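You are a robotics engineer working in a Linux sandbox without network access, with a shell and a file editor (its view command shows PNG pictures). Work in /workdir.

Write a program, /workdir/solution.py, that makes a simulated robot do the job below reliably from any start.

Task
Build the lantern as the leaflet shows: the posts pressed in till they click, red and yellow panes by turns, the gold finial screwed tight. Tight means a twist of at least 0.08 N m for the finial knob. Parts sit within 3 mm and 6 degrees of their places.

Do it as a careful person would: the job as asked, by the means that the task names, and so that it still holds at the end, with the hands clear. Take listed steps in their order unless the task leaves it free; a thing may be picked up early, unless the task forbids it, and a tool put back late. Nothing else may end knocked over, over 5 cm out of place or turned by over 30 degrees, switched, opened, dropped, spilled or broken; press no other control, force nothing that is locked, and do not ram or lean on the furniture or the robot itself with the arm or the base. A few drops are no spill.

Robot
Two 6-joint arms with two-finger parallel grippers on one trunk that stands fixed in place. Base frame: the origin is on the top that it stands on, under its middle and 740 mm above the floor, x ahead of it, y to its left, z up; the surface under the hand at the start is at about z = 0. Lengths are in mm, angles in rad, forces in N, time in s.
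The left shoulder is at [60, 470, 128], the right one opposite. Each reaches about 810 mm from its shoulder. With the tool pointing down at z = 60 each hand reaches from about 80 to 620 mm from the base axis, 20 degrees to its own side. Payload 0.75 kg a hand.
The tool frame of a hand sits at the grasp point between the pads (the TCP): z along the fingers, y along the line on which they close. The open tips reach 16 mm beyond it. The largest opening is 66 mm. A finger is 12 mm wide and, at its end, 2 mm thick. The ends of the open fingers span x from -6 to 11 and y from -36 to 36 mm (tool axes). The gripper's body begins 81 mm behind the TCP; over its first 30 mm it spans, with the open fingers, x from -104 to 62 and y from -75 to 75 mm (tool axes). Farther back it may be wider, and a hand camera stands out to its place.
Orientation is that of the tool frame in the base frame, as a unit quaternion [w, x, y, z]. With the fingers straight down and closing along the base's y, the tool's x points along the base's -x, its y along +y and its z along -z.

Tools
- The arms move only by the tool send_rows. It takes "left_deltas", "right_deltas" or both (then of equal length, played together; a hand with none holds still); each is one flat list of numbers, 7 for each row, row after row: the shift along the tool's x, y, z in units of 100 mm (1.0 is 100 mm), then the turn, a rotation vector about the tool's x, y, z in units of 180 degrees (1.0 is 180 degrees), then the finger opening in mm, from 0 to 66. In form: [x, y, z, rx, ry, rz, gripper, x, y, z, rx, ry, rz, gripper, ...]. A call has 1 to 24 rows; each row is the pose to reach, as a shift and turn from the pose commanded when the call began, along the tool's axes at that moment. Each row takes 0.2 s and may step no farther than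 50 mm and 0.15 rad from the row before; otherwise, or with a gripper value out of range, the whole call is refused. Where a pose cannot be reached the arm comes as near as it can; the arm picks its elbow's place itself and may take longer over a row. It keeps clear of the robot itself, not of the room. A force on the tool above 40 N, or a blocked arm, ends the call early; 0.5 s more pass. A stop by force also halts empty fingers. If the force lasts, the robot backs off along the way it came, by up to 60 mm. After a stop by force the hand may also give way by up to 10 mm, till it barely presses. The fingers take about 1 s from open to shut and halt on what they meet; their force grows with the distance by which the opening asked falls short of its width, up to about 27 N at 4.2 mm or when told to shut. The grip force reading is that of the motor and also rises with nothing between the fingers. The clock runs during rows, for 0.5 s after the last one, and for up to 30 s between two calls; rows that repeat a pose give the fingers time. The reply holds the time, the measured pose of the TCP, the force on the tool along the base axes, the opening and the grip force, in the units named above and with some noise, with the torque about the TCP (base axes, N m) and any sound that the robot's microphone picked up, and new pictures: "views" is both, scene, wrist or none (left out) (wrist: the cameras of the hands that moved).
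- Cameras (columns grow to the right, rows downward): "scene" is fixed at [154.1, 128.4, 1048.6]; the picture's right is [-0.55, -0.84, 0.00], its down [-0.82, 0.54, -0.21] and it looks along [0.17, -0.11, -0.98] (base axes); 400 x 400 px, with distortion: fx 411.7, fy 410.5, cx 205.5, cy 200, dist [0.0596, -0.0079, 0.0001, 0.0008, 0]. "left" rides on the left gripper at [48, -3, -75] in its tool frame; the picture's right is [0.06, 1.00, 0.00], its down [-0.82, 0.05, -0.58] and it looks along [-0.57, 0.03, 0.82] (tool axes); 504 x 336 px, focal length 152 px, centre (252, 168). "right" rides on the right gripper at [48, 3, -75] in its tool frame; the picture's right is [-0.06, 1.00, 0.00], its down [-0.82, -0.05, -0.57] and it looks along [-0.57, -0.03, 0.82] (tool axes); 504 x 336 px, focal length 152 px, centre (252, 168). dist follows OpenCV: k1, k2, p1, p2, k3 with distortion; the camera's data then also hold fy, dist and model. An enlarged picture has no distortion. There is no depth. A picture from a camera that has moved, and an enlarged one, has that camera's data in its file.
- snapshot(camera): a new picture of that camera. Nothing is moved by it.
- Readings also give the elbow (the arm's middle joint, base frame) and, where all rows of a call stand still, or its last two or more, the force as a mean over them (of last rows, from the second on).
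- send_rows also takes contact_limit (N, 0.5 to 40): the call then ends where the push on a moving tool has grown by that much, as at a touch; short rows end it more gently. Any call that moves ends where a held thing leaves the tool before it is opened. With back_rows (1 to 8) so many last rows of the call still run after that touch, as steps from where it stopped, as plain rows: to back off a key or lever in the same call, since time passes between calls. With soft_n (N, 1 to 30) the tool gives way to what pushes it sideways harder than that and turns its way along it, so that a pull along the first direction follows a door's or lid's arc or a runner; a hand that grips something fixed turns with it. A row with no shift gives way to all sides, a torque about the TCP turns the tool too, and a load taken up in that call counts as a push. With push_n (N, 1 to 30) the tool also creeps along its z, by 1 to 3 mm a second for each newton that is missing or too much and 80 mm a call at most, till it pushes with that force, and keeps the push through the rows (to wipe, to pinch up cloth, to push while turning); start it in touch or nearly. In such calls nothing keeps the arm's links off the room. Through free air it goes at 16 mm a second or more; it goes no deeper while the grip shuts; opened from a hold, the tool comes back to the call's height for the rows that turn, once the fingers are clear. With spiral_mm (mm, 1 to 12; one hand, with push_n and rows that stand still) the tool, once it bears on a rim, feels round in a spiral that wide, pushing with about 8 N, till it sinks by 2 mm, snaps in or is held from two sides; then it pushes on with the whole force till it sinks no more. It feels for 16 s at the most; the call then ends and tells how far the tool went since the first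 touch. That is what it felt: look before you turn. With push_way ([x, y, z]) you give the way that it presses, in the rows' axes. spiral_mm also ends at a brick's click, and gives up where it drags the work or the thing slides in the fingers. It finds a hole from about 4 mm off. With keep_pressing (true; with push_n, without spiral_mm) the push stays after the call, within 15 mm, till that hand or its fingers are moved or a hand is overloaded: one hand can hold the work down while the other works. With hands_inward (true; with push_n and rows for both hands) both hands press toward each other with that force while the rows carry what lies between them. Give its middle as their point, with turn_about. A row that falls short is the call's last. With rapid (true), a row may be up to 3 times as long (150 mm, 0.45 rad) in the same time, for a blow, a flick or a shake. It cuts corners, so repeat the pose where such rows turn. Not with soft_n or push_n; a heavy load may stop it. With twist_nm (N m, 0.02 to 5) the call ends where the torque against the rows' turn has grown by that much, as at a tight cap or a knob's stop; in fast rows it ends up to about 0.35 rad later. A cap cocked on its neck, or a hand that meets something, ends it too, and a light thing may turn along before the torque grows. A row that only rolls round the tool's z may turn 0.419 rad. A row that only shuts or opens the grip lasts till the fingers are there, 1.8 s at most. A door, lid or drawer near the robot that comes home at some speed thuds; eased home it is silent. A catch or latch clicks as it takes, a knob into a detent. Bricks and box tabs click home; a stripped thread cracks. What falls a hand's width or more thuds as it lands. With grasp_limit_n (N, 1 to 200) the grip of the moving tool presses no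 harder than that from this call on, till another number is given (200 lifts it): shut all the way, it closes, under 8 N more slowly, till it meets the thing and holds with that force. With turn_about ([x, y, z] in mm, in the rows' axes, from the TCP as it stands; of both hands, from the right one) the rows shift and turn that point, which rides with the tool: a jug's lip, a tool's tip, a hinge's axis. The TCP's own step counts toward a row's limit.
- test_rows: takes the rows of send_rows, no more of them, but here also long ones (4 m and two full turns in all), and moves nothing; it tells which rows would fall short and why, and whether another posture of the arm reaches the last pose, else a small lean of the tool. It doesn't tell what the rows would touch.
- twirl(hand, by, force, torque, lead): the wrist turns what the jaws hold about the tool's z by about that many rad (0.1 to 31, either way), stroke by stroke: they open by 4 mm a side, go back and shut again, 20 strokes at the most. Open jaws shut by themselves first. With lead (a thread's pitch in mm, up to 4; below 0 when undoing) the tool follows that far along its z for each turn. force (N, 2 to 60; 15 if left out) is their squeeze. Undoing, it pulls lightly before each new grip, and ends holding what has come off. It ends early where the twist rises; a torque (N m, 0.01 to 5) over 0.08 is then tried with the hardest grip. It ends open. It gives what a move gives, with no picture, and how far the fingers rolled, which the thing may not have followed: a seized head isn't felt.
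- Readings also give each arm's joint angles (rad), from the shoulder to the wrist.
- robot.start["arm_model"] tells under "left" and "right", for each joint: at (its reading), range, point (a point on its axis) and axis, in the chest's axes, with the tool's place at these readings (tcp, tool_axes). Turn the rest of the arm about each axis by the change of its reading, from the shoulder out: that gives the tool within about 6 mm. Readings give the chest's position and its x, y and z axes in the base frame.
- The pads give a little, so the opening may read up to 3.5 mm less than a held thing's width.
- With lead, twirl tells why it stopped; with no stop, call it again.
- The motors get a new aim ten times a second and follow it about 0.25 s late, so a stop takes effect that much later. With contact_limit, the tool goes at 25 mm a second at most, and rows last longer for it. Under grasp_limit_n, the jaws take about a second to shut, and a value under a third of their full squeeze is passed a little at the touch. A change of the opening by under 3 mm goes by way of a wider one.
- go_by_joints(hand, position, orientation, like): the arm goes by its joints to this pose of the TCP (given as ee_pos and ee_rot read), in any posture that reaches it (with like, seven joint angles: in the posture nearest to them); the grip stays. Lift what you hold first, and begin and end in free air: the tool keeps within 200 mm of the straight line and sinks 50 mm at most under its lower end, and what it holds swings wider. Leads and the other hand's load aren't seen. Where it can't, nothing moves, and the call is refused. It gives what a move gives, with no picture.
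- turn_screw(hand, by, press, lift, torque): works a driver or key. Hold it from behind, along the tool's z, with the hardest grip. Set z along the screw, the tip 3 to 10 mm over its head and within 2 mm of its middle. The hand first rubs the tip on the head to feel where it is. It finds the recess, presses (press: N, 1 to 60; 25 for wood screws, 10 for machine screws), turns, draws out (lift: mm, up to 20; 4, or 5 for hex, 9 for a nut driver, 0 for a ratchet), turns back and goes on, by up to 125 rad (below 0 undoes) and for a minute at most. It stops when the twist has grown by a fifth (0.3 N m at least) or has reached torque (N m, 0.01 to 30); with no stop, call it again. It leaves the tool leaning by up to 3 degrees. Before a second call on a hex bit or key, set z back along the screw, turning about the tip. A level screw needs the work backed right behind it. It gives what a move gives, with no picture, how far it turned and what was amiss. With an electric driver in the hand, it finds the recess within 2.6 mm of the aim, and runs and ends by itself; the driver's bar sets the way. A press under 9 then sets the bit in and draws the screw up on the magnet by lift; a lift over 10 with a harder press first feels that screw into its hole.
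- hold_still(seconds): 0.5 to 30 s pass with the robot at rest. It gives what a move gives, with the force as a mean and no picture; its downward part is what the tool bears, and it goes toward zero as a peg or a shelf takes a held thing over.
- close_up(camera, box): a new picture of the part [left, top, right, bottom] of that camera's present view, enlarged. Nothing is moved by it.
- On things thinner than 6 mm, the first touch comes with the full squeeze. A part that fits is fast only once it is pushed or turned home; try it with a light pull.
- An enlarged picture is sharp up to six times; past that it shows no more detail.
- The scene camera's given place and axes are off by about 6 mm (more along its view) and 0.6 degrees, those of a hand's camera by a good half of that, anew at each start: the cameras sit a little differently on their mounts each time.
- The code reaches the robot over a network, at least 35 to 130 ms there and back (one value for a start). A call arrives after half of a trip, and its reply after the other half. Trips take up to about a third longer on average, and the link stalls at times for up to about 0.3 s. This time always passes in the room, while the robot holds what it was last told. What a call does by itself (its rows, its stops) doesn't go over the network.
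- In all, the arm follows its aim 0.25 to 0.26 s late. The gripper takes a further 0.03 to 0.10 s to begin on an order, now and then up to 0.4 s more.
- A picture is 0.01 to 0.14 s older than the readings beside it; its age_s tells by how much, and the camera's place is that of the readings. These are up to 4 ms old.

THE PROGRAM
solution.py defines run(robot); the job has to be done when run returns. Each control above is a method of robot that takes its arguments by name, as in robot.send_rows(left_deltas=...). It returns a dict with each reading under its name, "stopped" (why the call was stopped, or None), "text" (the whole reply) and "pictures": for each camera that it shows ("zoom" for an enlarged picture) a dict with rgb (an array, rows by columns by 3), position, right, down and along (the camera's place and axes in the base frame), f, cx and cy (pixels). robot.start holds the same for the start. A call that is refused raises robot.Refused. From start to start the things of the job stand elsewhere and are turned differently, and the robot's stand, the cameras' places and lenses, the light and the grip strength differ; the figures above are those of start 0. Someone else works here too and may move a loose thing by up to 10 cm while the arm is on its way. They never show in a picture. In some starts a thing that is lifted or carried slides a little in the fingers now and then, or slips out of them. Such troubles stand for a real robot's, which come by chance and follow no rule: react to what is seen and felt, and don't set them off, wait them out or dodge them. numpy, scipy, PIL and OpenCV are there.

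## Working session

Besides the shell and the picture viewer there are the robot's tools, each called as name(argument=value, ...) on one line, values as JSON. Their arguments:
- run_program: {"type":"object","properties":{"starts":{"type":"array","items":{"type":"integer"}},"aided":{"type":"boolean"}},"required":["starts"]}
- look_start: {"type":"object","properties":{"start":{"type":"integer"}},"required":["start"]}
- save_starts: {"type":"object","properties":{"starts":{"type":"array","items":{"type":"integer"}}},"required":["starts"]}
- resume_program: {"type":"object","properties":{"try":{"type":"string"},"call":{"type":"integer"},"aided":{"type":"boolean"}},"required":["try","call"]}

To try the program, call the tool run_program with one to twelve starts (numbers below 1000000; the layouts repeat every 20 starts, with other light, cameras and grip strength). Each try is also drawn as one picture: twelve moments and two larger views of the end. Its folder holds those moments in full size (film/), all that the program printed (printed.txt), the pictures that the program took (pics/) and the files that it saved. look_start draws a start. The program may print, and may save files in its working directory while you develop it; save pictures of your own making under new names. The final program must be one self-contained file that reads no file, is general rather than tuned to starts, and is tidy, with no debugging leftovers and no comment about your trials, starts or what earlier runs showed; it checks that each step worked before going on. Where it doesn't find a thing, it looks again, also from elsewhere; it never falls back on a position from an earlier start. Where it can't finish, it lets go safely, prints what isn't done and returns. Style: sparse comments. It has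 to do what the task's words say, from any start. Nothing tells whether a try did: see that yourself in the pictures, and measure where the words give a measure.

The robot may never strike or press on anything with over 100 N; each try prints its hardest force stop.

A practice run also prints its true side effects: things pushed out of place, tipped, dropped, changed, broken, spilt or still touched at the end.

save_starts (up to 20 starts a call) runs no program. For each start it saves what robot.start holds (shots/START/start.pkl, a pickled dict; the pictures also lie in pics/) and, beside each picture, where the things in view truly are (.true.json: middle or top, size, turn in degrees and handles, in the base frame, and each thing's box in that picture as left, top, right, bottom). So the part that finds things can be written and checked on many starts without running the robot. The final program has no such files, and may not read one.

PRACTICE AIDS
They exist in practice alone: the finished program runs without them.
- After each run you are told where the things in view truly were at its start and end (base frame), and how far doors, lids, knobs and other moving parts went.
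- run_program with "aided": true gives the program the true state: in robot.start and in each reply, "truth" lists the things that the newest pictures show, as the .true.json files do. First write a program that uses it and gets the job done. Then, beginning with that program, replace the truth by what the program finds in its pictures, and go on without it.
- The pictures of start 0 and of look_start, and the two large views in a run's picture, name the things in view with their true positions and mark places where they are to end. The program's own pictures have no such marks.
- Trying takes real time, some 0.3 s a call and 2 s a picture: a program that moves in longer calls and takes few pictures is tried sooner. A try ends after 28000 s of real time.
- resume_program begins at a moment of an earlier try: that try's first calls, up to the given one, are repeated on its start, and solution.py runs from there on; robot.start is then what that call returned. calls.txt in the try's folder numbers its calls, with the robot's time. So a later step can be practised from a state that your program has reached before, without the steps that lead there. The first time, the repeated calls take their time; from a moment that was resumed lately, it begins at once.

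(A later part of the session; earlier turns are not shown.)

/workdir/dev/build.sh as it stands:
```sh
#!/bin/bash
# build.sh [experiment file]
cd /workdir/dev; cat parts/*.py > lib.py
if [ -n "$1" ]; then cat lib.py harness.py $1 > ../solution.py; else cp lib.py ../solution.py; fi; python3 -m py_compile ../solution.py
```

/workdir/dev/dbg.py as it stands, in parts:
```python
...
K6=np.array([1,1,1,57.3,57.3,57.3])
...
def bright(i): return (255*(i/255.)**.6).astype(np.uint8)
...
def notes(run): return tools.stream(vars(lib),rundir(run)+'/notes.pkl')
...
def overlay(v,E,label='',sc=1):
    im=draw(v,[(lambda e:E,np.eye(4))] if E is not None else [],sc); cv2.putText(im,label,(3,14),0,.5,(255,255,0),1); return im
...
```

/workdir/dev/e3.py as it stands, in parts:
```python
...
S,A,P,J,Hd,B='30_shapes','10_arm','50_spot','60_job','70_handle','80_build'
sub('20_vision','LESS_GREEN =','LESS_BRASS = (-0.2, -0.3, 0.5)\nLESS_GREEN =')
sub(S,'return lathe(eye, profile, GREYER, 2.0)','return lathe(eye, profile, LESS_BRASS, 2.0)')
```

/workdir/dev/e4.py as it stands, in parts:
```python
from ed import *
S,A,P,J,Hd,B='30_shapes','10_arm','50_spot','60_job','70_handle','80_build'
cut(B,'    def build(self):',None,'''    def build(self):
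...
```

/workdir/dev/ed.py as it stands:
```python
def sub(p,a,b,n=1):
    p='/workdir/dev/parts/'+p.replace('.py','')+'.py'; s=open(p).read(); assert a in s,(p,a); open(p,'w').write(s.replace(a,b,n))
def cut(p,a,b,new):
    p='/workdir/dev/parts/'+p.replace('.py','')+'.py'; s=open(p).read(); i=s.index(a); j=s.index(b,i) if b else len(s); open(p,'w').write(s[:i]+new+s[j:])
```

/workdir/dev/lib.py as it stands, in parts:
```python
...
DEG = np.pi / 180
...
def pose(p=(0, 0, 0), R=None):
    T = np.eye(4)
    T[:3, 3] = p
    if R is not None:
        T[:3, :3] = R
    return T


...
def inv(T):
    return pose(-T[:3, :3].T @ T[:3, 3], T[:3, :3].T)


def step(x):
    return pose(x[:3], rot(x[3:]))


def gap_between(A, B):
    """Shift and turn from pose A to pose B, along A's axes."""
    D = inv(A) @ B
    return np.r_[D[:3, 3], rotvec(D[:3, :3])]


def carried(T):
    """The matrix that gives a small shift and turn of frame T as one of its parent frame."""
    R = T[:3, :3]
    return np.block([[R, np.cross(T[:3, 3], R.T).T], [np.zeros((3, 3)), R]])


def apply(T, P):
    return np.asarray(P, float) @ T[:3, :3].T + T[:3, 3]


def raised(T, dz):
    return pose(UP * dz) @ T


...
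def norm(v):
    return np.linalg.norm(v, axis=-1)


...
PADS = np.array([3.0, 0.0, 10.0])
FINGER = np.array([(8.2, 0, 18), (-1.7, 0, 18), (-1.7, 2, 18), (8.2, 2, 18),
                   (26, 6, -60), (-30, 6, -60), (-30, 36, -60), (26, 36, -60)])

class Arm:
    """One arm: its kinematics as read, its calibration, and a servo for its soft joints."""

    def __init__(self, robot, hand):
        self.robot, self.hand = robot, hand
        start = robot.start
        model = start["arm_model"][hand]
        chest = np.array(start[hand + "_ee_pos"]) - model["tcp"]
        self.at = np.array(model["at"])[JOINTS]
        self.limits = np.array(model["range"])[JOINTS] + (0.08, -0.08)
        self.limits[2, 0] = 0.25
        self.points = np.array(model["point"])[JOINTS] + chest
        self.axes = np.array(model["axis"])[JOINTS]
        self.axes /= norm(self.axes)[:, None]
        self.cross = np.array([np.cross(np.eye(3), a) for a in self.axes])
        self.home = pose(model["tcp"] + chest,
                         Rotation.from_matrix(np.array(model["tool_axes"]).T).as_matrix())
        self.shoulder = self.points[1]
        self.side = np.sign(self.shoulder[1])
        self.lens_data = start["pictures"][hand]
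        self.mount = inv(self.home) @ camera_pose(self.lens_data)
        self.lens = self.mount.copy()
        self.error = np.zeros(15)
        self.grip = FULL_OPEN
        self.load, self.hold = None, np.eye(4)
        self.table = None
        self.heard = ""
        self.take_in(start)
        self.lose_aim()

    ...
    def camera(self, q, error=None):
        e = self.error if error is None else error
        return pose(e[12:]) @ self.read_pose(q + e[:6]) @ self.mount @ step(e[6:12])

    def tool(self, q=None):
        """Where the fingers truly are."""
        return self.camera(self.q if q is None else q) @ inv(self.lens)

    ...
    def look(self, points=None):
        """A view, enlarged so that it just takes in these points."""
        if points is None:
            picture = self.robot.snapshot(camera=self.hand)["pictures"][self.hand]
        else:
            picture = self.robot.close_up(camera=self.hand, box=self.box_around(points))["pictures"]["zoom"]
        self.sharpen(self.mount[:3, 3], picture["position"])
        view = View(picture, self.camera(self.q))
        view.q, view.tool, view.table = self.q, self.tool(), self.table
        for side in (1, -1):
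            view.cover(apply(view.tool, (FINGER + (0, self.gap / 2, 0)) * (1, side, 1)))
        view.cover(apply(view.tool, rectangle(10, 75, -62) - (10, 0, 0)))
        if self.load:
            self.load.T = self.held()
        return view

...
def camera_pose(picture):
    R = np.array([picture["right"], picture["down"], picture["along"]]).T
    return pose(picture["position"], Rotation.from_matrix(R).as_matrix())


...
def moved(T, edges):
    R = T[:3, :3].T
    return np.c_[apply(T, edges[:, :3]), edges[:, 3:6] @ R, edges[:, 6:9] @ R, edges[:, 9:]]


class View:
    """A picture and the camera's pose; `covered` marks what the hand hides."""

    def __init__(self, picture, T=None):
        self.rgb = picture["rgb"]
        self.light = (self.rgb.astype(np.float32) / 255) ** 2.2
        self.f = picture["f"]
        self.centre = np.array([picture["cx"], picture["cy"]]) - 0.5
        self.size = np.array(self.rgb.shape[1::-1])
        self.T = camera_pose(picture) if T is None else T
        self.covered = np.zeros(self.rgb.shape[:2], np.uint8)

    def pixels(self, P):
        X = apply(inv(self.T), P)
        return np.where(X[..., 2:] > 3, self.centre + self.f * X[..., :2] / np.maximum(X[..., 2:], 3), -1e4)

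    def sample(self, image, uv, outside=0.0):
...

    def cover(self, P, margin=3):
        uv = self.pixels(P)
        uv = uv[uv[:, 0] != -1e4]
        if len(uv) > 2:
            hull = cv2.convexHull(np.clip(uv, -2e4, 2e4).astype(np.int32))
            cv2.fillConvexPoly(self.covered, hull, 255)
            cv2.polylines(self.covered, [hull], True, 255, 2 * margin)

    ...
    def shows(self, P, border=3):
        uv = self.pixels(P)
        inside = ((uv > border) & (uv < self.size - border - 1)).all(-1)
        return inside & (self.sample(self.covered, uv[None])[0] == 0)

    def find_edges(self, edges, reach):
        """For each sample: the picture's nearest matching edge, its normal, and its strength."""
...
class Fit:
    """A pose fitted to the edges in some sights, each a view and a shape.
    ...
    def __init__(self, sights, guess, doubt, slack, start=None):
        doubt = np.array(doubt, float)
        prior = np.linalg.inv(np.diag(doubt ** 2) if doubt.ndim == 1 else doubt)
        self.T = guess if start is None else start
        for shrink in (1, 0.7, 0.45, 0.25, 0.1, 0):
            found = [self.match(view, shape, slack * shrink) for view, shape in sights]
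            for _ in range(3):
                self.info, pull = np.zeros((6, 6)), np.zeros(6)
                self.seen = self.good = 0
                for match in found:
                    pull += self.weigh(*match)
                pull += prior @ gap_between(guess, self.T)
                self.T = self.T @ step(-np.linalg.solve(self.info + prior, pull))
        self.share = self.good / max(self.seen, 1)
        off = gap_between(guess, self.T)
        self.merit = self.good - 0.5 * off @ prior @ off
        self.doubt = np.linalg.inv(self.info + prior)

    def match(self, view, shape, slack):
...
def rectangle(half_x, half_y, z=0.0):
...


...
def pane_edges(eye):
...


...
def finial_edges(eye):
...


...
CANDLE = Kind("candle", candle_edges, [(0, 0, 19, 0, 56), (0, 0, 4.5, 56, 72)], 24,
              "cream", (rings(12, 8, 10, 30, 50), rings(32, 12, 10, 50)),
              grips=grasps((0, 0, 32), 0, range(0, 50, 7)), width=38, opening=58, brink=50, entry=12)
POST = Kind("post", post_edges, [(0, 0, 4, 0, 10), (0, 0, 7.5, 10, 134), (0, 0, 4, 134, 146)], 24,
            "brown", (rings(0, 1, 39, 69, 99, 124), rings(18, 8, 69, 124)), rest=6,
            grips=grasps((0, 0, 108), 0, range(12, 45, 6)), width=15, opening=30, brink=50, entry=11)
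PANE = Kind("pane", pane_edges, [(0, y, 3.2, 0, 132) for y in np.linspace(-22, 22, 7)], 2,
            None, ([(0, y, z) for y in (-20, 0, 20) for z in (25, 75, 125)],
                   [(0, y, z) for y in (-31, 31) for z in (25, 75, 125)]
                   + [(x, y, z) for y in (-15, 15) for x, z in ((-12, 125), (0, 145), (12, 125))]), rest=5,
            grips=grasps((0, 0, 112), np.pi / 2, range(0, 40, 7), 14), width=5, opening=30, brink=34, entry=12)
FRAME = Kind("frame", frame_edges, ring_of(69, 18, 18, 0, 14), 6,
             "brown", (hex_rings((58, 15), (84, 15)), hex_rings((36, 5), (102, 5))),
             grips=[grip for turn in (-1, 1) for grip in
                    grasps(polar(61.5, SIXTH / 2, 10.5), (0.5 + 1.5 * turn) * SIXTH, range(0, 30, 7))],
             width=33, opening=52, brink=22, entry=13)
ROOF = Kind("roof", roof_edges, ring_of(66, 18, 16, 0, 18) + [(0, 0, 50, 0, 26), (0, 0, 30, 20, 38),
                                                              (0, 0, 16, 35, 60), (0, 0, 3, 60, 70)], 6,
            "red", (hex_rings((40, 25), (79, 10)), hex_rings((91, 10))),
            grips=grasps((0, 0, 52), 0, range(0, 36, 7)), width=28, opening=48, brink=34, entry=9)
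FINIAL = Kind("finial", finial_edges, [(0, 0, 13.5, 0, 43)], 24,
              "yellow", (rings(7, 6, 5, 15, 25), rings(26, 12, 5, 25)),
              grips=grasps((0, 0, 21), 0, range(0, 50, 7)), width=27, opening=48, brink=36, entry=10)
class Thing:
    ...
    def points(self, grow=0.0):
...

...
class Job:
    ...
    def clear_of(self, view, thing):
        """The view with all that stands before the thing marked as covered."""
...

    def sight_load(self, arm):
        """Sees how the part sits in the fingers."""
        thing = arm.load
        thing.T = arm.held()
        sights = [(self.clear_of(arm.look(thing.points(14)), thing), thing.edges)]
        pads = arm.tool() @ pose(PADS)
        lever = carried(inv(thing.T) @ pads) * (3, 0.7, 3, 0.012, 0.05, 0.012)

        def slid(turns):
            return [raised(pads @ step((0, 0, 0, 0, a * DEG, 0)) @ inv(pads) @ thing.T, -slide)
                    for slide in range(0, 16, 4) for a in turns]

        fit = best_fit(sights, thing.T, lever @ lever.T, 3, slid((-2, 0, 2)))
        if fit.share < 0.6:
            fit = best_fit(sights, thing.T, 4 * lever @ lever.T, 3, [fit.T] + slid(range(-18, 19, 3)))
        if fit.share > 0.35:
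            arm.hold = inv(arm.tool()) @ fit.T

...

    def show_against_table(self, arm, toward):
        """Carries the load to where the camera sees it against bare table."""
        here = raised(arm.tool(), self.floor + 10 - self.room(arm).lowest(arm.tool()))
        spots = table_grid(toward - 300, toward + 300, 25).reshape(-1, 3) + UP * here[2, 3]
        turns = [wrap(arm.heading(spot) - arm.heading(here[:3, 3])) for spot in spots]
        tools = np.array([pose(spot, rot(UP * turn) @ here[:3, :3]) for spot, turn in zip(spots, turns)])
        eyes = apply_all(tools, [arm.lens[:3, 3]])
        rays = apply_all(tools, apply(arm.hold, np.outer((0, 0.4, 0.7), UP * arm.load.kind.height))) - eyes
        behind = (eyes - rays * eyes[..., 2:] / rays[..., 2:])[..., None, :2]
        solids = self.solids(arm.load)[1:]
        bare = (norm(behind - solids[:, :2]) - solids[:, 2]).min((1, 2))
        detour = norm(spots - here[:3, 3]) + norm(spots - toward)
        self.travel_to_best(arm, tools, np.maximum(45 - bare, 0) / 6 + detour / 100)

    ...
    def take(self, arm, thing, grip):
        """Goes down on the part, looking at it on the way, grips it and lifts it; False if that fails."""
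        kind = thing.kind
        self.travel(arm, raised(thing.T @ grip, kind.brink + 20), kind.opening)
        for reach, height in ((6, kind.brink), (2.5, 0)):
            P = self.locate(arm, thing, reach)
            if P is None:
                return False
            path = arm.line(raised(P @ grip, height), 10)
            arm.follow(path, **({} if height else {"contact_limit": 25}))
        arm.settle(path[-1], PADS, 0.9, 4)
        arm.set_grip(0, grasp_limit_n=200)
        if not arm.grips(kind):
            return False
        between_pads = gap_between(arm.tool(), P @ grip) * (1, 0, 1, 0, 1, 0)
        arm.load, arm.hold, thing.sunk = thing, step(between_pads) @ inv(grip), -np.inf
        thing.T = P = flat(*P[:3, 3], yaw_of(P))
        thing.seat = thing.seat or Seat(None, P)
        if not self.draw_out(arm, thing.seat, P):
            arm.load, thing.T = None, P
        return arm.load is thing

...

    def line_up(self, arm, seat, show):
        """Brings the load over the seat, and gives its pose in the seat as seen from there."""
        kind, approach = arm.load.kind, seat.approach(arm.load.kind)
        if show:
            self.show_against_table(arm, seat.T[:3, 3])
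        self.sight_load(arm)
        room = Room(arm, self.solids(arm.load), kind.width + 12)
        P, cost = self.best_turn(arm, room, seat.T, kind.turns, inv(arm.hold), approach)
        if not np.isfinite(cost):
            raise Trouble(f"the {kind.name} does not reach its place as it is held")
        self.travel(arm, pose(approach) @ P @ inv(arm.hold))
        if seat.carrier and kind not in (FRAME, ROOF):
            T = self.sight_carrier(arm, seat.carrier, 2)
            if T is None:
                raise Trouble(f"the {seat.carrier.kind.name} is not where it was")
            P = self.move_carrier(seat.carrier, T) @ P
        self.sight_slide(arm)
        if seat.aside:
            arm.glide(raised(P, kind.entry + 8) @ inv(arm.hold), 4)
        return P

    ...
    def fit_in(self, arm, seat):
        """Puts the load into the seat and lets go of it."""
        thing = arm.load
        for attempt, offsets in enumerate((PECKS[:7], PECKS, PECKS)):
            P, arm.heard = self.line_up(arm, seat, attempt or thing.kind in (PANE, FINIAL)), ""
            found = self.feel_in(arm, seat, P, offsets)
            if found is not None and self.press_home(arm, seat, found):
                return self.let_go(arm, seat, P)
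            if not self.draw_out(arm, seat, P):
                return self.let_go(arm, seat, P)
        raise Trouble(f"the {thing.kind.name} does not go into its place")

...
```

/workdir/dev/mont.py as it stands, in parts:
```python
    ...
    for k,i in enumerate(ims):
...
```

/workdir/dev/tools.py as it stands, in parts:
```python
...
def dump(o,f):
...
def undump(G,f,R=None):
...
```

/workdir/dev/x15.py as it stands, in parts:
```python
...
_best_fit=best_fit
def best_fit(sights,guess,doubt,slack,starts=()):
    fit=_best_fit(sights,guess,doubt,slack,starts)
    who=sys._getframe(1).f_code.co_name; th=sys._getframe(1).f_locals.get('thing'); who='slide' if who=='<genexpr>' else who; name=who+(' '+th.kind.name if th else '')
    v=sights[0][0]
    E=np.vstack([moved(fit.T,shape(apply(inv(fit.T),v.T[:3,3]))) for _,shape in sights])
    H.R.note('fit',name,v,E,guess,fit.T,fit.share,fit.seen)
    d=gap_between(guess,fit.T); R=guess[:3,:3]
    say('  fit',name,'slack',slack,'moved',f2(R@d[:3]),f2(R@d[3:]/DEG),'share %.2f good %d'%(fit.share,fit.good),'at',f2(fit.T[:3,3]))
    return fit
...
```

View /workdir/dev/a.png

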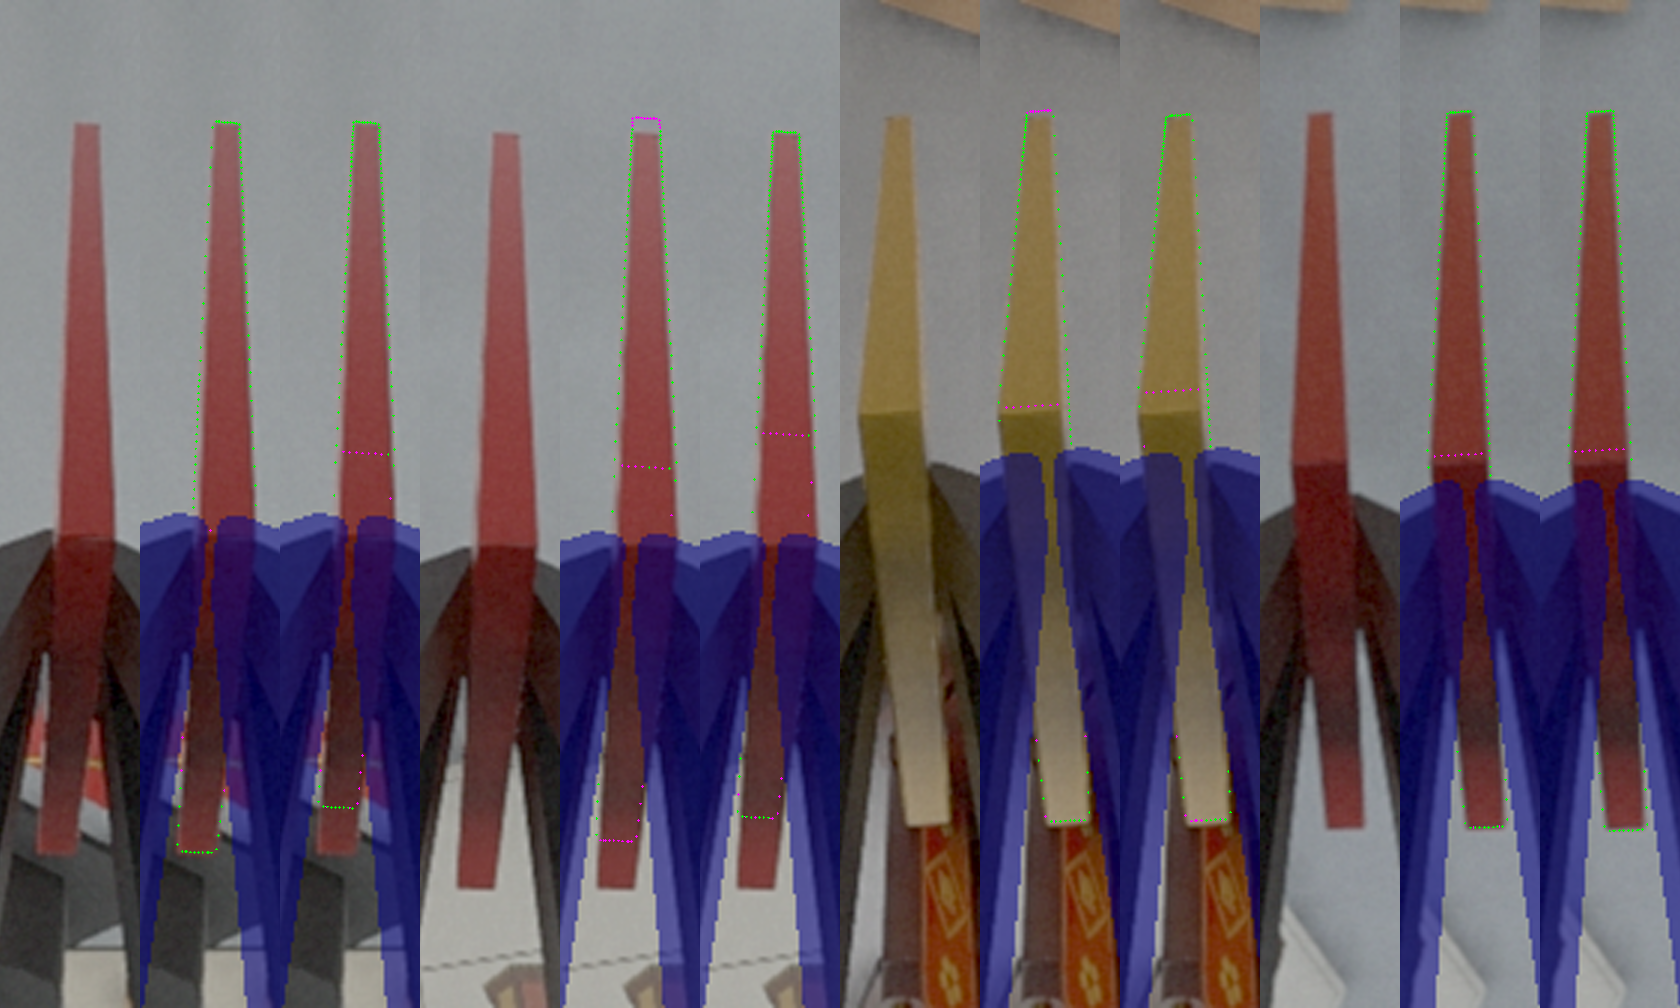

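```bash
cd /workdir/dev; cat > q17.py <<'E'
from dbg import *
import sys
S=tools.undump(vars(lib),open('loads.pkl','rb'))
for s,c,name,v,guess,T,share in S:
    if f'{s}/{c}' not in sys.argv: continue
    pads=v.tool@pose(PADS); lever=carried(inv(guess)@pads)*(3,0.7,3,0.012,0.05,0.012)
    for a in(-2,0,2):
      for sl in(0,4):
        st=raised(pads@step((0,0,0,0,a*DEG,0))@inv(pads)@guess,-sl)
        f=Fit([(v,pane_edges)],guess,lever@lever.T,3,st); print(s,c,a,sl,f.good,f.seen,round(f.merit,1),gap_between(guess,f.T)*K6)
    E=pane_edges(apply(inv(guess),v.T[:3,3])); E=E[v.shows(apply(guess,E[:,:3]))]; M=moved(guess,E)
    for reach in(7,2.5):
        t,n,st=v.find_edges(M,reach); r=((t-v.pixels(M[:,:3]))*n).sum(1)
        k=abs(E[:,3])>.9
        print(np.c_[E[k,:3],r[k],st[k]][::2])
    print(np.c_[E[~k,:3],r[~k],st[~k]][::6])
E
python3 q17.py 29/286
```

```text
29 286 -2 0 117 125 116.9 [ 0.08 -0.22  0.98  0.29 -0.06 -0.2 ]
29 286 -2 4 108 124 107.4 [ 0.15  0.5  -2.68  0.8  -0.09 -0.26]
29 286 0 0 113 113 113.0 [-0.11 -0.16  0.25 -0.26  0.05  0.16]
29 286 0 4 90 111 89.8 [-0.08  0.28 -1.72  0.34 -0.03  0.22]
29 286 2 0 113 113 113.0 [-0.11 -0.16  0.25 -0.26  0.05  0.16]
29 286 2 4 80 113 79.5 [-0.2  -1.96 -2.87 -0.75  0.06  0.04]
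[[  1.5   25.   132.     1.32   0.06]
 [ -1.5  -25.     2.7    0.09   0.07]
 [ -1.9  -25.   132.    -2.43   0.06]
 [ -0.81 -25.   132.    -1.84   0.08]
 [  0.27 -25.   132.    -2.78   0.08]
 [  1.36 -25.   132.    -2.97   0.08]
 [ -1.9  -25.     2.7    0.06   0.05]
 [ -0.81 -25.     2.7    0.17   0.09]
 [  0.27 -25.     2.7    0.2    0.1 ]
 [  1.36 -25.     2.7    0.1    0.08]
 [ -1.9   25.   132.     0.92   0.16]
 [ -0.81  25.   132.     1.03   0.25]
 [  0.27  25.   132.     0.98   0.25]
 [  1.36  25.   132.     0.93   0.26]]
[[  1.5   25.   132.     1.31   0.06]
 [ -1.5  -25.     2.7    0.09   0.07]
 [ -1.9  -25.   132.    -2.43   0.06]
 [ -0.81 -25.   132.    -1.84   0.08]
 [  0.27 -25.   132.    -4.5    0.  ]
 [  1.36 -25.   132.    -4.5    0.  ]
 [ -1.9  -25.     2.7    0.06   0.05]
 [ -0.81 -25.     2.7    0.17   0.09]
 [  0.27 -25.     2.7    0.2    0.1 ]
 [  1.36 -25.     2.7    0.1    0.08]
 [ -1.9   25.   132.     0.92   0.16]
 [ -0.81  25.   132.     1.03   0.26]
 [  0.27  25.   132.     0.98   0.26]
 [  1.36  25.   132.     0.93   0.27]]
[[ -2.5   24.     2.7    0.28   0.08]
 [ -2.5    4.8    2.7    0.2    0.09]
 [ -2.5  -14.4    2.7    0.09   0.09]
 [ -2.5   25.     9.76   0.4    0.09]
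 [ -2.5   25.    27.95   0.32   0.08]
 [ -2.5   25.    46.13   0.43   0.07]
 [  2.5  -24.   132.     0.18   0.05]
 [  2.5  -25.     3.7   -0.06   0.05]
 [  2.5  -25.    21.89   0.13   0.1 ]
 [  2.5  -25.    40.07   0.07   0.11]
 [  2.5  -25.    58.26   0.13   0.1 ]
 [  2.5  -25.    76.44   0.09   0.1 ]
 [  2.5  -25.    94.63   0.05   0.09]
 [  2.5  -25.   112.81  -0.     0.09]
 [  2.5  -25.   131.    -0.32   0.09]]
```

```bash
cd /workdir/dev; cp -r parts parts_029; python3 - <<'E'
from ed import *
# ranking by share
sub('20_vision',"""        self.merit = self.good - 0.5 * off @ prior @ off
        self.doubt = np.linalg.inv(self.info + prior)
""","""        self.surprise = 0.5 * off @ prior @ off
""")
cut('20_vision',"def best_fit",None,'''def best_of(fits):
    n = max(fit.seen for fit in fits)
    return max(fits, key=lambda fit: n * fit.good / (fit.seen + 0.1 * n + 1) - fit.surprise)


def best_fit(sights, guess, doubt, slack, starts=()):
    return best_of([Fit(sights, guess, doubt, slack, start) for start in [guess, *starts]])
''')
sub('20_vision','''    """A picture and the camera's pose; `covered` marks what the hand hides."""

    def __init__(self, picture, T=None):''','''    """A picture, the poses of camera and tool, and a mask of what is covered."""

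    def __init__(self, picture, T, tool):''')
sub('20_vision',"self.T = camera_pose(picture) if T is None else T","self.T, self.tool = T, tool")
sub('20_vision',"def cover(self, P, margin=3):","def cover(self, P, mark=255):")
sub('20_vision',"hull, 255)","hull, mark)")
sub('20_vision',"True, 255, 2 * margin)","True, mark, 6)")
sub('20_vision',"""        return inside & (self.sample(self.covered, uv[None])[0] == 0)""","""        x, _, z = apply(inv(self.tool), P).T
        before_fingers = x > np.interp(z, (-60, 18, 250), (27, 9, -44))
        return inside & (self.sample(self.covered, uv[None])[0] <= FINGER_MARK * before_fingers)""")
sub('10_arm',"""        view = View(picture, self.camera(self.q))
        view.q, view.tool, view.table = self.q, self.tool(), self.table""","""        view = View(picture, self.camera(self.q), self.tool())
        view.q, view.table = self.q, self.table""")
sub('10_arm',"* (1, side, 1)))","* (1, side, 1)), FINGER_MARK)")
sub('10_arm',"\n\n\nclass Arm:","\nFINGER_MARK = 128\n\n\nclass Arm:")
sub('10_arm',"self.load, self.hold = None, np.eye(4)","self.load = self.hold = self.first_hold = None")
cut('70_handle',"    def sight_load","    def show_against_table",'''    def fit_load(self, arm, sights, hold, turns, give):
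        """The best fit of the load: as it is thought to sit, or slid and turned from `hold`."""
        pads = arm.tool() @ pose(PADS)
        guesses = [arm.held()] + [raised(pads @ step((0, 0, 0, 0, a * DEG, 0)) @ pose(-PADS) @ hold, -slide)
                                  for slide in np.arange(-2.5, 28, 2.5) for a in turns]
        fits = []
        for k, guess in enumerate(guesses):
            lever = carried(inv(guess) @ pads) * give
            fit = Fit(sights, guess, lever @ lever.T + np.diag([0, 0, 1.0, 0, 0, 0]), 2)
            fit.surprise += (k > 0) * (2 + 0.03 * fit.seen)
            fits.append(fit)
        return best_of(fits)

    def sight_load(self, arm, jolted):
        """Sees how the part sits in the fingers: it may slide down, and a touch may turn it."""
        thing = arm.load
        thing.T = arm.held()
        sights = [(self.clear_of(arm.look(thing.points(16)), thing), thing.edges)]
        for turns in ([0], range(-8, 9, 2), range(-21, 22, 3))[jolted:]:
            fit = self.fit_load(arm, sights, arm.first_hold, turns, (1, 0.7, 0.5, 0.012, 0.02, 0.012))
            if fit.share > 0.65:
                break
        if fit.share > 0.5:
            arm.hold = inv(arm.tool()) @ fit.T

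    def sight_slide(self, arm):
        """Sees whether the part has slid further; a busy background does not mislead this."""
        thing = arm.load
        thing.T = arm.held()
        sights = [(self.clear_of(arm.look(thing.points(16)), thing), thing.edges)]
        fit = self.fit_load(arm, sights, arm.hold, [0], (0.15, 0.1, 0.1, 1e-3, 2e-3, 1e-3))
        slide = (thing.T - fit.T)[2, 3]
        if fit.share > 0.55 and slide > 1.5:
            arm.hold = inv(arm.tool()) @ raised(thing.T, -slide)

''')
sub('70_handle',"""        arm.load, arm.hold, thing.sunk = thing, step(between_pads) @ inv(grip), -np.inf
""","""        arm.hold = arm.first_hold = step(between_pads) @ inv(grip)
        arm.load, thing.sunk = thing, -np.inf
""")
sub('70_handle',"def line_up(self, arm, seat, show):","def line_up(self, arm, seat, again):")
sub('70_handle',"""        if show:
            self.show_against_table(arm, seat.T[:3, 3])
        self.sight_load(arm)""","""        if again or kind in (PANE, FINIAL):
            self.show_against_table(arm, seat.T[:3, 3])
        self.sight_load(arm, again)""")
sub('70_handle',"self.line_up(arm, seat, attempt or thing.kind in (PANE, FINIAL))","self.line_up(arm, seat, attempt > 0)")
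E
./build.sh x15.py; cat > b14.py <<'E'
from dbg import *
import sys,time
S=tools.undump(vars(lib),open('loads.pkl','rb'))
KINDS={k.name:k for k in(CANDLE,POST,PANE,FRAME,ROOF,FINIAL)}
class A:
    def tool(s): return s.v.tool
    def held(s): return s.v.tool@s.hold
    def look(s,p): return s.v
job=Job.__new__(Job); job.things=[]
last=[None]; _f=Job.fit_load
def f(*a): last[0]=_f(*a); return last[0]
Job.fit_load=f
takes={}
for s in range(20,32):
    takes[s]=[int(l.split()[0][1:]) for l in open(f'../runs/029_start{s}/trace.txt') if '] take ' in l]
arm=A(); key=None; part=int(sys.argv[1]); ims=[]; sh={}
def dev(h,h0):
    P=inv(h0)@pose(PADS); d=gap_between(h0@pose(P[:3,3]),h@pose(P[:3,3])); R=h0[:3,:3]
    return np.array([(R@d[:3])@np.cross(R[:,2],(0,1,0)),d[2],(R@d[3:])[1]/DEG]).round(1)
for s,c,name,v,guess,T,share in S:
    if s%2!=part: continue
    kind=KINDS[name.split()[-1]]
    if len(sys.argv)>2 and kind.name not in sys.argv: continue
    k=(s,sum(t<=c for t in takes[s])); new=k!=key; key=k
    old=v.covered.copy(); v.covered[:]=0
    for side in(1,-1): v.cover(apply(v.tool,(FINGER+(0,kind.width/2-.6,0))*(1,side,1)),128)
    fm=cv2.dilate(v.covered,np.ones((7,7)))>0
    v.covered[(old>0)&~fm]=255; v.cover(apply(v.tool,rectangle(10,75,-62)-(10,0,0)))
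    arm.v=v
    if new: arm.hold=arm.first_hold=inv(v.tool)@guess; arm.load=Thing(kind)
    t=time.time()
    if name.startswith('sight_load'): job.sight_load(arm,not new)
    else: job.sight_slide(arm)
    d=dev(arm.hold,arm.first_hold); o=dev(inv(v.tool)@T,arm.first_hold)
    sh.setdefault(name,[]).append((last[0].share,*d))
    if abs(d).max()>1.6 or abs(o-d).max()>1.2 or last[0].share<.6: print(s,c,name,'new',d,'%.2f'%last[0].share,'old',o,'%.2f'%share,'%.1fs'%(time.time()-t))
for k,v in sh.items(): v=np.array(v); print(k,len(v),np.percentile(v[:,0],(0,10,50)),'median dev',np.median(v[:,1:],0))
E
python3 b14.py 0 > o0.txt & python3 b14.py 1 > o1.txt; wait; cat o0.txt o1.txt
```

```text
20 135 sight_load post new [ 0.2 -0.3  0.1] 0.59 old [ 0.5 -0.2 -0. ] 0.63 5.0s
20 140 slide post new [ 0.2 -0.3  0.1] 0.56 old [ 0.5 -0.2 -0. ] 0.56 0.2s
20 213 slide post new [ 0.2 -3.6 -0.1] 0.77 old [ 0.1 -0.4 -0.1] 0.44 0.2s
20 274 sight_load post new [-0.2 -1.6  4.1] 0.91 old [-0.  -1.4  4. ] 0.92 1.8s
20 278 slide post new [-0.2 -1.6  4.1] 0.79 old [ 0.  -1.4  4.1] 0.83 0.2s
20 353 sight_load pane new [-0.3  0.  -0. ] 0.98 old [ 2.5 -5.6 -2.1] 0.88 0.2s
20 357 slide pane new [-0.3  0.  -0. ] 1.00 old [ 2.4 -5.6 -2. ] 0.83 0.2s
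20 368 sight_load pane new [-0.3 -0.  -1. ] 1.00 old [ 2.2 -9.6 -3.6] 0.87 1.6s
20 372 slide pane new [-0.3 -0.  -1. ] 1.00 old [ 2.1 -9.6 -3.6] 0.87 0.2s
20 495 slide pane new [-0.4 -4.5  0.3] 0.90 old [-0.6 -0.1 -0. ] 0.82 0.2s
20 657 sight_load finial new [-0.4 -9.9 -0.1] 0.81 old [ 1.  -8.2 -2. ] 0.76 0.4s
20 661 slide finial new [-0.4 -9.9 -0.1] 0.34 old [ 1.  -8.2 -2. ] 0.42 0.4s
22 281 sight_load pane new [-0.5 -0.   0. ] 0.96 old [ 1.6  1.4 -1.1] 0.92 0.2s
22 285 slide pane new [-0.5 -0.   0. ] 0.62 old [ 1.6  1.4 -1.1] 0.60 0.2s
22 341 slide pane new [ 0.1 -2.7 -1. ] 0.64 old [ 1.   0.8 -0.3] 0.50 0.2s
22 391 sight_load pane new [-0.6 -0.1 -0.2] 0.95 old [ 0.9  0.5 -0.8] 0.84 0.2s
22 395 slide pane new [-0.6 -0.1 -0.2] 0.73 old [ 0.8  0.5 -0.8] 0.72 0.2s
22 538 slide frame new [-0.4 -6.6 -0.3] 0.68 old [-0.4  0.3 -0.3] 0.19 0.2s
22 593 sight_load finial new [-0.3  0.3 -0.4] 0.78 old [ 1.1  1.1 -3.1] 0.82 0.3s
22 597 slide finial new [-0.3  0.3 -0.4] 0.59 old [ 1.   1.2 -3.1] 0.68 0.3s
24 190 sight_load post new [0.1 0.4 2.1] 0.76 old [-0.2  0.3  2.3] 0.77 1.9s
24 194 slide post new [0.1 0.4 2.1] 0.71 old [-0.2  0.3  2.3] 0.70 0.2s
24 401 sight_load pane new [-0.3 -0.1  0.1] 0.99 old [ 1.8  1.2 -0.8] 0.94 0.2s
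24 405 slide pane new [-0.3 -0.1  0.1] 0.71 old [ 1.8  1.2 -0.8] 0.71 0.2s
24 650 sight_load finial new [1.1 0.8 0.7] 0.61 old [ 1.7  1.  -0.6] 0.70 7.8s
24 654 slide finial new [1.1 0.8 0.7] 0.60 old [ 1.6  1.1 -0.6] 0.72 0.4s
26 234 sight_load post new [ -0.3 -16.3   0.5] 0.78 old [ 0.6 -6.8  1.8] 0.59 0.2s
26 238 slide post new [ -0.3 -18.    0.5] 0.73 old [  0.8 -13.7  -2.7] 0.42 0.2s
26 250 sight_load post new [-0.6 -7.3 -4.2] 0.83 old [ -1.6 -35.5  -5.2] 0.39 1.8s
26 254 slide post new [-0.6 -7.3 -4.2] 0.77 old [ -0.8 -23.5  -7.5] 0.44 0.2s
26 268 sight_load post new [-0.3 -2.8 -5.7] 0.80 old [ -1.2 -22.8  -9.5] 0.44 1.9s
26 272 slide post new [-0.3 -2.8 -5.7] 0.84 old [ -0.8 -21.3  -9.4] 0.40 0.2s
26 287 sight_load post new [-0.  -0.2 -4.1] 0.83 old [  0.7 -23.5  -7.2] 0.54 1.9s
26 291 slide post new [-0.  -0.2 -4.1] 0.91 old [  0.5 -23.9  -7.2] 0.34 0.2s
26 303 sight_load post new [-0.  -0.1 -4.2] 0.87 old [ -0.1 -25.   -9.3] 0.40 1.9s
26 307 slide post new [-0.  -0.1 -4.2] 0.80 old [ -1.1 -28.7 -11.5] 0.39 0.3s
30 584 sight_load finial new [-0.3  0.7 -0.1] 0.73 old [ 0.5  1.3 -1.9] 0.73 0.4s
30 588 slide finial new [-0.3  0.7 -0.1] 0.69 old [ 0.5  1.3 -1.9] 0.69 0.4s
sight_load candle 6 [0.71 0.72 0.74] median dev [-0.05  0.   -0.65]
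slide candle 6 [0.68 0.72 0.78] median dev [-0.05  0.   -0.65]
sight_load post 41 [0.59 0.7  0.77] median dev [-0.1 -0.4 -0.2]
slide post 41 [0.56 0.65 0.77] median dev [-0.1 -0.4 -0.2]
sight_load pane 36 [0.93 0.95 0.99] median dev [-0.25  0.15  0.05]
slide pane 36 [0.62 0.67 0.92] median dev [-0.25  0.1   0.05]
sight_load frame 5 [0.83 0.86 0.91] median dev [ 0.   0.3 -0.2]
slide frame 5 [0.68 0.76 0.89] median dev [ 0.   0.1 -0.2]
sight_load roof 5 [0.83 0.87 0.95] median dev [-0.3  0.1  0. ]
slide roof 5 [0.91 0.91 0.93] median dev [-0.3  0.1  0. ]
sight_load finial 5 [0.61 0.66 0.78] median dev [-0.3  0.4 -0.1]
slide finial 5 [0.34 0.44 0.6 ] median dev [-0.3  0.4 -0.1]
21 160 slide post new [-0.2  0.6 -0.1] 0.57 old [-0.2  0.6 -0.1] 0.58 0.2s
21 344 slide pane new [ 0.2 -0.1 -0.5] 0.52 old [0.5 0.3 0. ] 0.57 0.2s
21 395 sight_load pane new [ -0.2 -10.   -0.5] 0.99 old [ 0.4 -9.4  0.1] 0.99 0.2s
21 399 slide pane new [ -0.2 -10.   -0.5] 0.70 old [ 0.4 -9.4  0.1] 0.79 0.2s
21 452 sight_load pane new [-0.3 -7.6 -0.6] 1.00 old [ 0.3 -6.9  0.1] 1.00 0.2s
21 456 slide pane new [-0.3 -7.6 -0.6] 1.00 old [ 0.4 -6.9  0.1] 1.00 0.2s
21 705 sight_load finial new [ 0.1  1.3 -1.5] 0.88 old [ 0.9  1.9 -3. ] 0.95 0.3s
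21 709 slide finial new [ 0.1  1.3 -1.5] 0.68 old [ 0.9  1.9 -3. ] 0.68 0.3s
23 308 sight_load pane new [-0.1  0.4  0.3] 0.99 old [ 1.2  0.8 -0.7] 0.94 0.2s
23 312 slide pane new [-0.1  0.4  0.3] 0.91 old [ 1.1  0.8 -0.7] 0.89 0.2s
23 676 sight_load finial new [-1.1  1.  -1. ] 0.68 old [-0.1  1.8 -2.9] 0.81 0.3s
23 680 slide finial new [-1.1  1.  -1. ] 0.58 old [-0.1  1.8 -2.9] 0.68 0.3s
25 305 sight_load pane new [-0.1 -0.3  0.3] 1.00 old [ 1.1  0.  -0.4] 1.00 0.2s
25 309 slide pane new [-0.1 -0.3  0.3] 0.94 old [ 1.1  0.  -0.4] 0.94 0.2s
27 654 sight_load finial new [ 0.1 -0.1 -0. ] 0.66 old [ 2.   1.1 -3.7] 0.73 0.4s
27 658 slide finial new [ 0.1 -0.1 -0. ] 0.62 old [ 2.   1.1 -3.7] 0.64 0.4s
29 290 slide pane new [ -0.1 -10.4   0.6] 0.72 old [ 0.8  1.  -0.3] 0.53 0.2s
29 304 sight_load pane new [ -0.3 -10.8   1.2] 0.98 old [ 2.  -5.1  0.5] 0.93 1.6s
29 308 slide pane new [ -0.3 -10.8   1.2] 0.76 old [ 2.1 -5.1  0.4] 0.83 0.2s
29 319 sight_load pane new [ -0.2 -10.9   1.3] 0.99 old [ 2.2 -5.4  0.9] 0.95 1.6s
29 323 slide pane new [ -0.2 -10.9   1.3] 0.74 old [ 2.3 -5.4  0.9] 0.77 0.2s
29 340 sight_load pane new [ -0.1 -10.9   2.1] 0.98 old [ 1.5 -9.5  1.5] 0.94 1.7s
29 344 slide pane new [ -0.1 -10.9   2.1] 1.00 old [ 1.5 -9.5  1.5] 0.93 0.2s
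29 435 slide pane new [0.7 0.6 0.1] 0.55 old [0.5 0.6 0.1] 0.60 0.2s
29 514 sight_load pane new [-0.2  0.5  0.8] 1.00 old [ 0.5  0.8 -0.4] 0.94 0.2s
29 518 slide pane new [-0.2  0.5  0.8] 1.00 old [ 0.5  0.8 -0.4] 0.94 0.2s
29 677 sight_load finial new [-0.6  0.9 -0.8] 0.80 old [ 0.4  2.  -2.1] 0.87 0.4s
29 681 slide finial new [-0.6  0.9 -0.8] 0.42 old [ 0.4  2.  -2.1] 0.44 0.3s
31 726 slide finial new [-0.4  0.2 -0.1] 0.58 old [-0.7  0.1  0.5] 0.58 0.3s
sight_load candle 6 [0.73 0.74 0.75] median dev [-0.05  0.2  -0.65]
slide candle 6 [0.75 0.75 0.8 ] median dev [-0.05  0.2  -0.65]
sight_load post 36 [0.64 0.7  0.78] median dev [-0.2 -0.2 -0.2]
slide post 36 [0.57 0.64 0.76] median dev [-0.2 -0.2 -0.2]
sight_load pane 47 [0.94 0.96 0.99] median dev [-0.2  0.2  0.3]
slide pane 47 [0.52 0.69 0.83] median dev [-0.2  0.2  0.3]
sight_load frame 6 [0.86 0.87 0.89] median dev [-0.65  0.1  -0.1 ]
slide frame 6 [0.8  0.81 0.89] median dev [-0.65  0.1  -0.1 ]
sight_load roof 6 [0.9  0.9  0.92] median dev [-0.45  0.25  0.05]
slide roof 6 [0.87 0.9  0.93] median dev [-0.45  0.25  0.05]
sight_load finial 6 [0.66 0.67 0.79] median dev [-0.15  0.75 -0.9 ]
slide finial 6 [0.42 0.5  0.6 ] median dev [-0.15  0.75 -0.9 ]
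```

```bash
cd /workdir/dev; cat > q18.py <<'E'
from dbg import *
V=[]
for s in (20,21,22,23,24,25,27,28,29,30,31):
    seen=None; k=0
    for n in notes(f'029_start{s}'):
        if n[1]=='fit' and n[2].endswith('finial') and n[0]!=seen and k<4:
            seen=n[0]; k+=1; V.append((s,n[2],n[3],n[5],n[6]))
tools.dump(V,open('fin.pkl','wb'))
ims=[]
for s,name,v,g,T in V:
    if s in(21,23,27) and name!='slide finial':
        uv=v.pixels(apply(T,(0,0,21))); r=int(30*v.f/norm(apply(T,(0,0,21))-v.T[:3,3]))
        sc=3; a=overlay(v,moved(T,finial_edges(apply(inv(T),v.T[:3,3]))),'',sc); b=cv2.resize(bright(v.rgb),None,fx=sc,fy=sc,interpolation=cv2.INTER_CUBIC)
        ims.append(np.hstack([cv2.resize(cv2.getRectSubPix(i,(int(1.4*r*sc),2*r*sc),tuple(uv*sc)),(280,400)) for i in(a,b)]))
cv2.imwrite('a.png',np.vstack([np.hstack(ims[i:i+3]) for i in(0,3,6)])[...,::-1])
E
python3 q18.py
```

```text
(no output)
```

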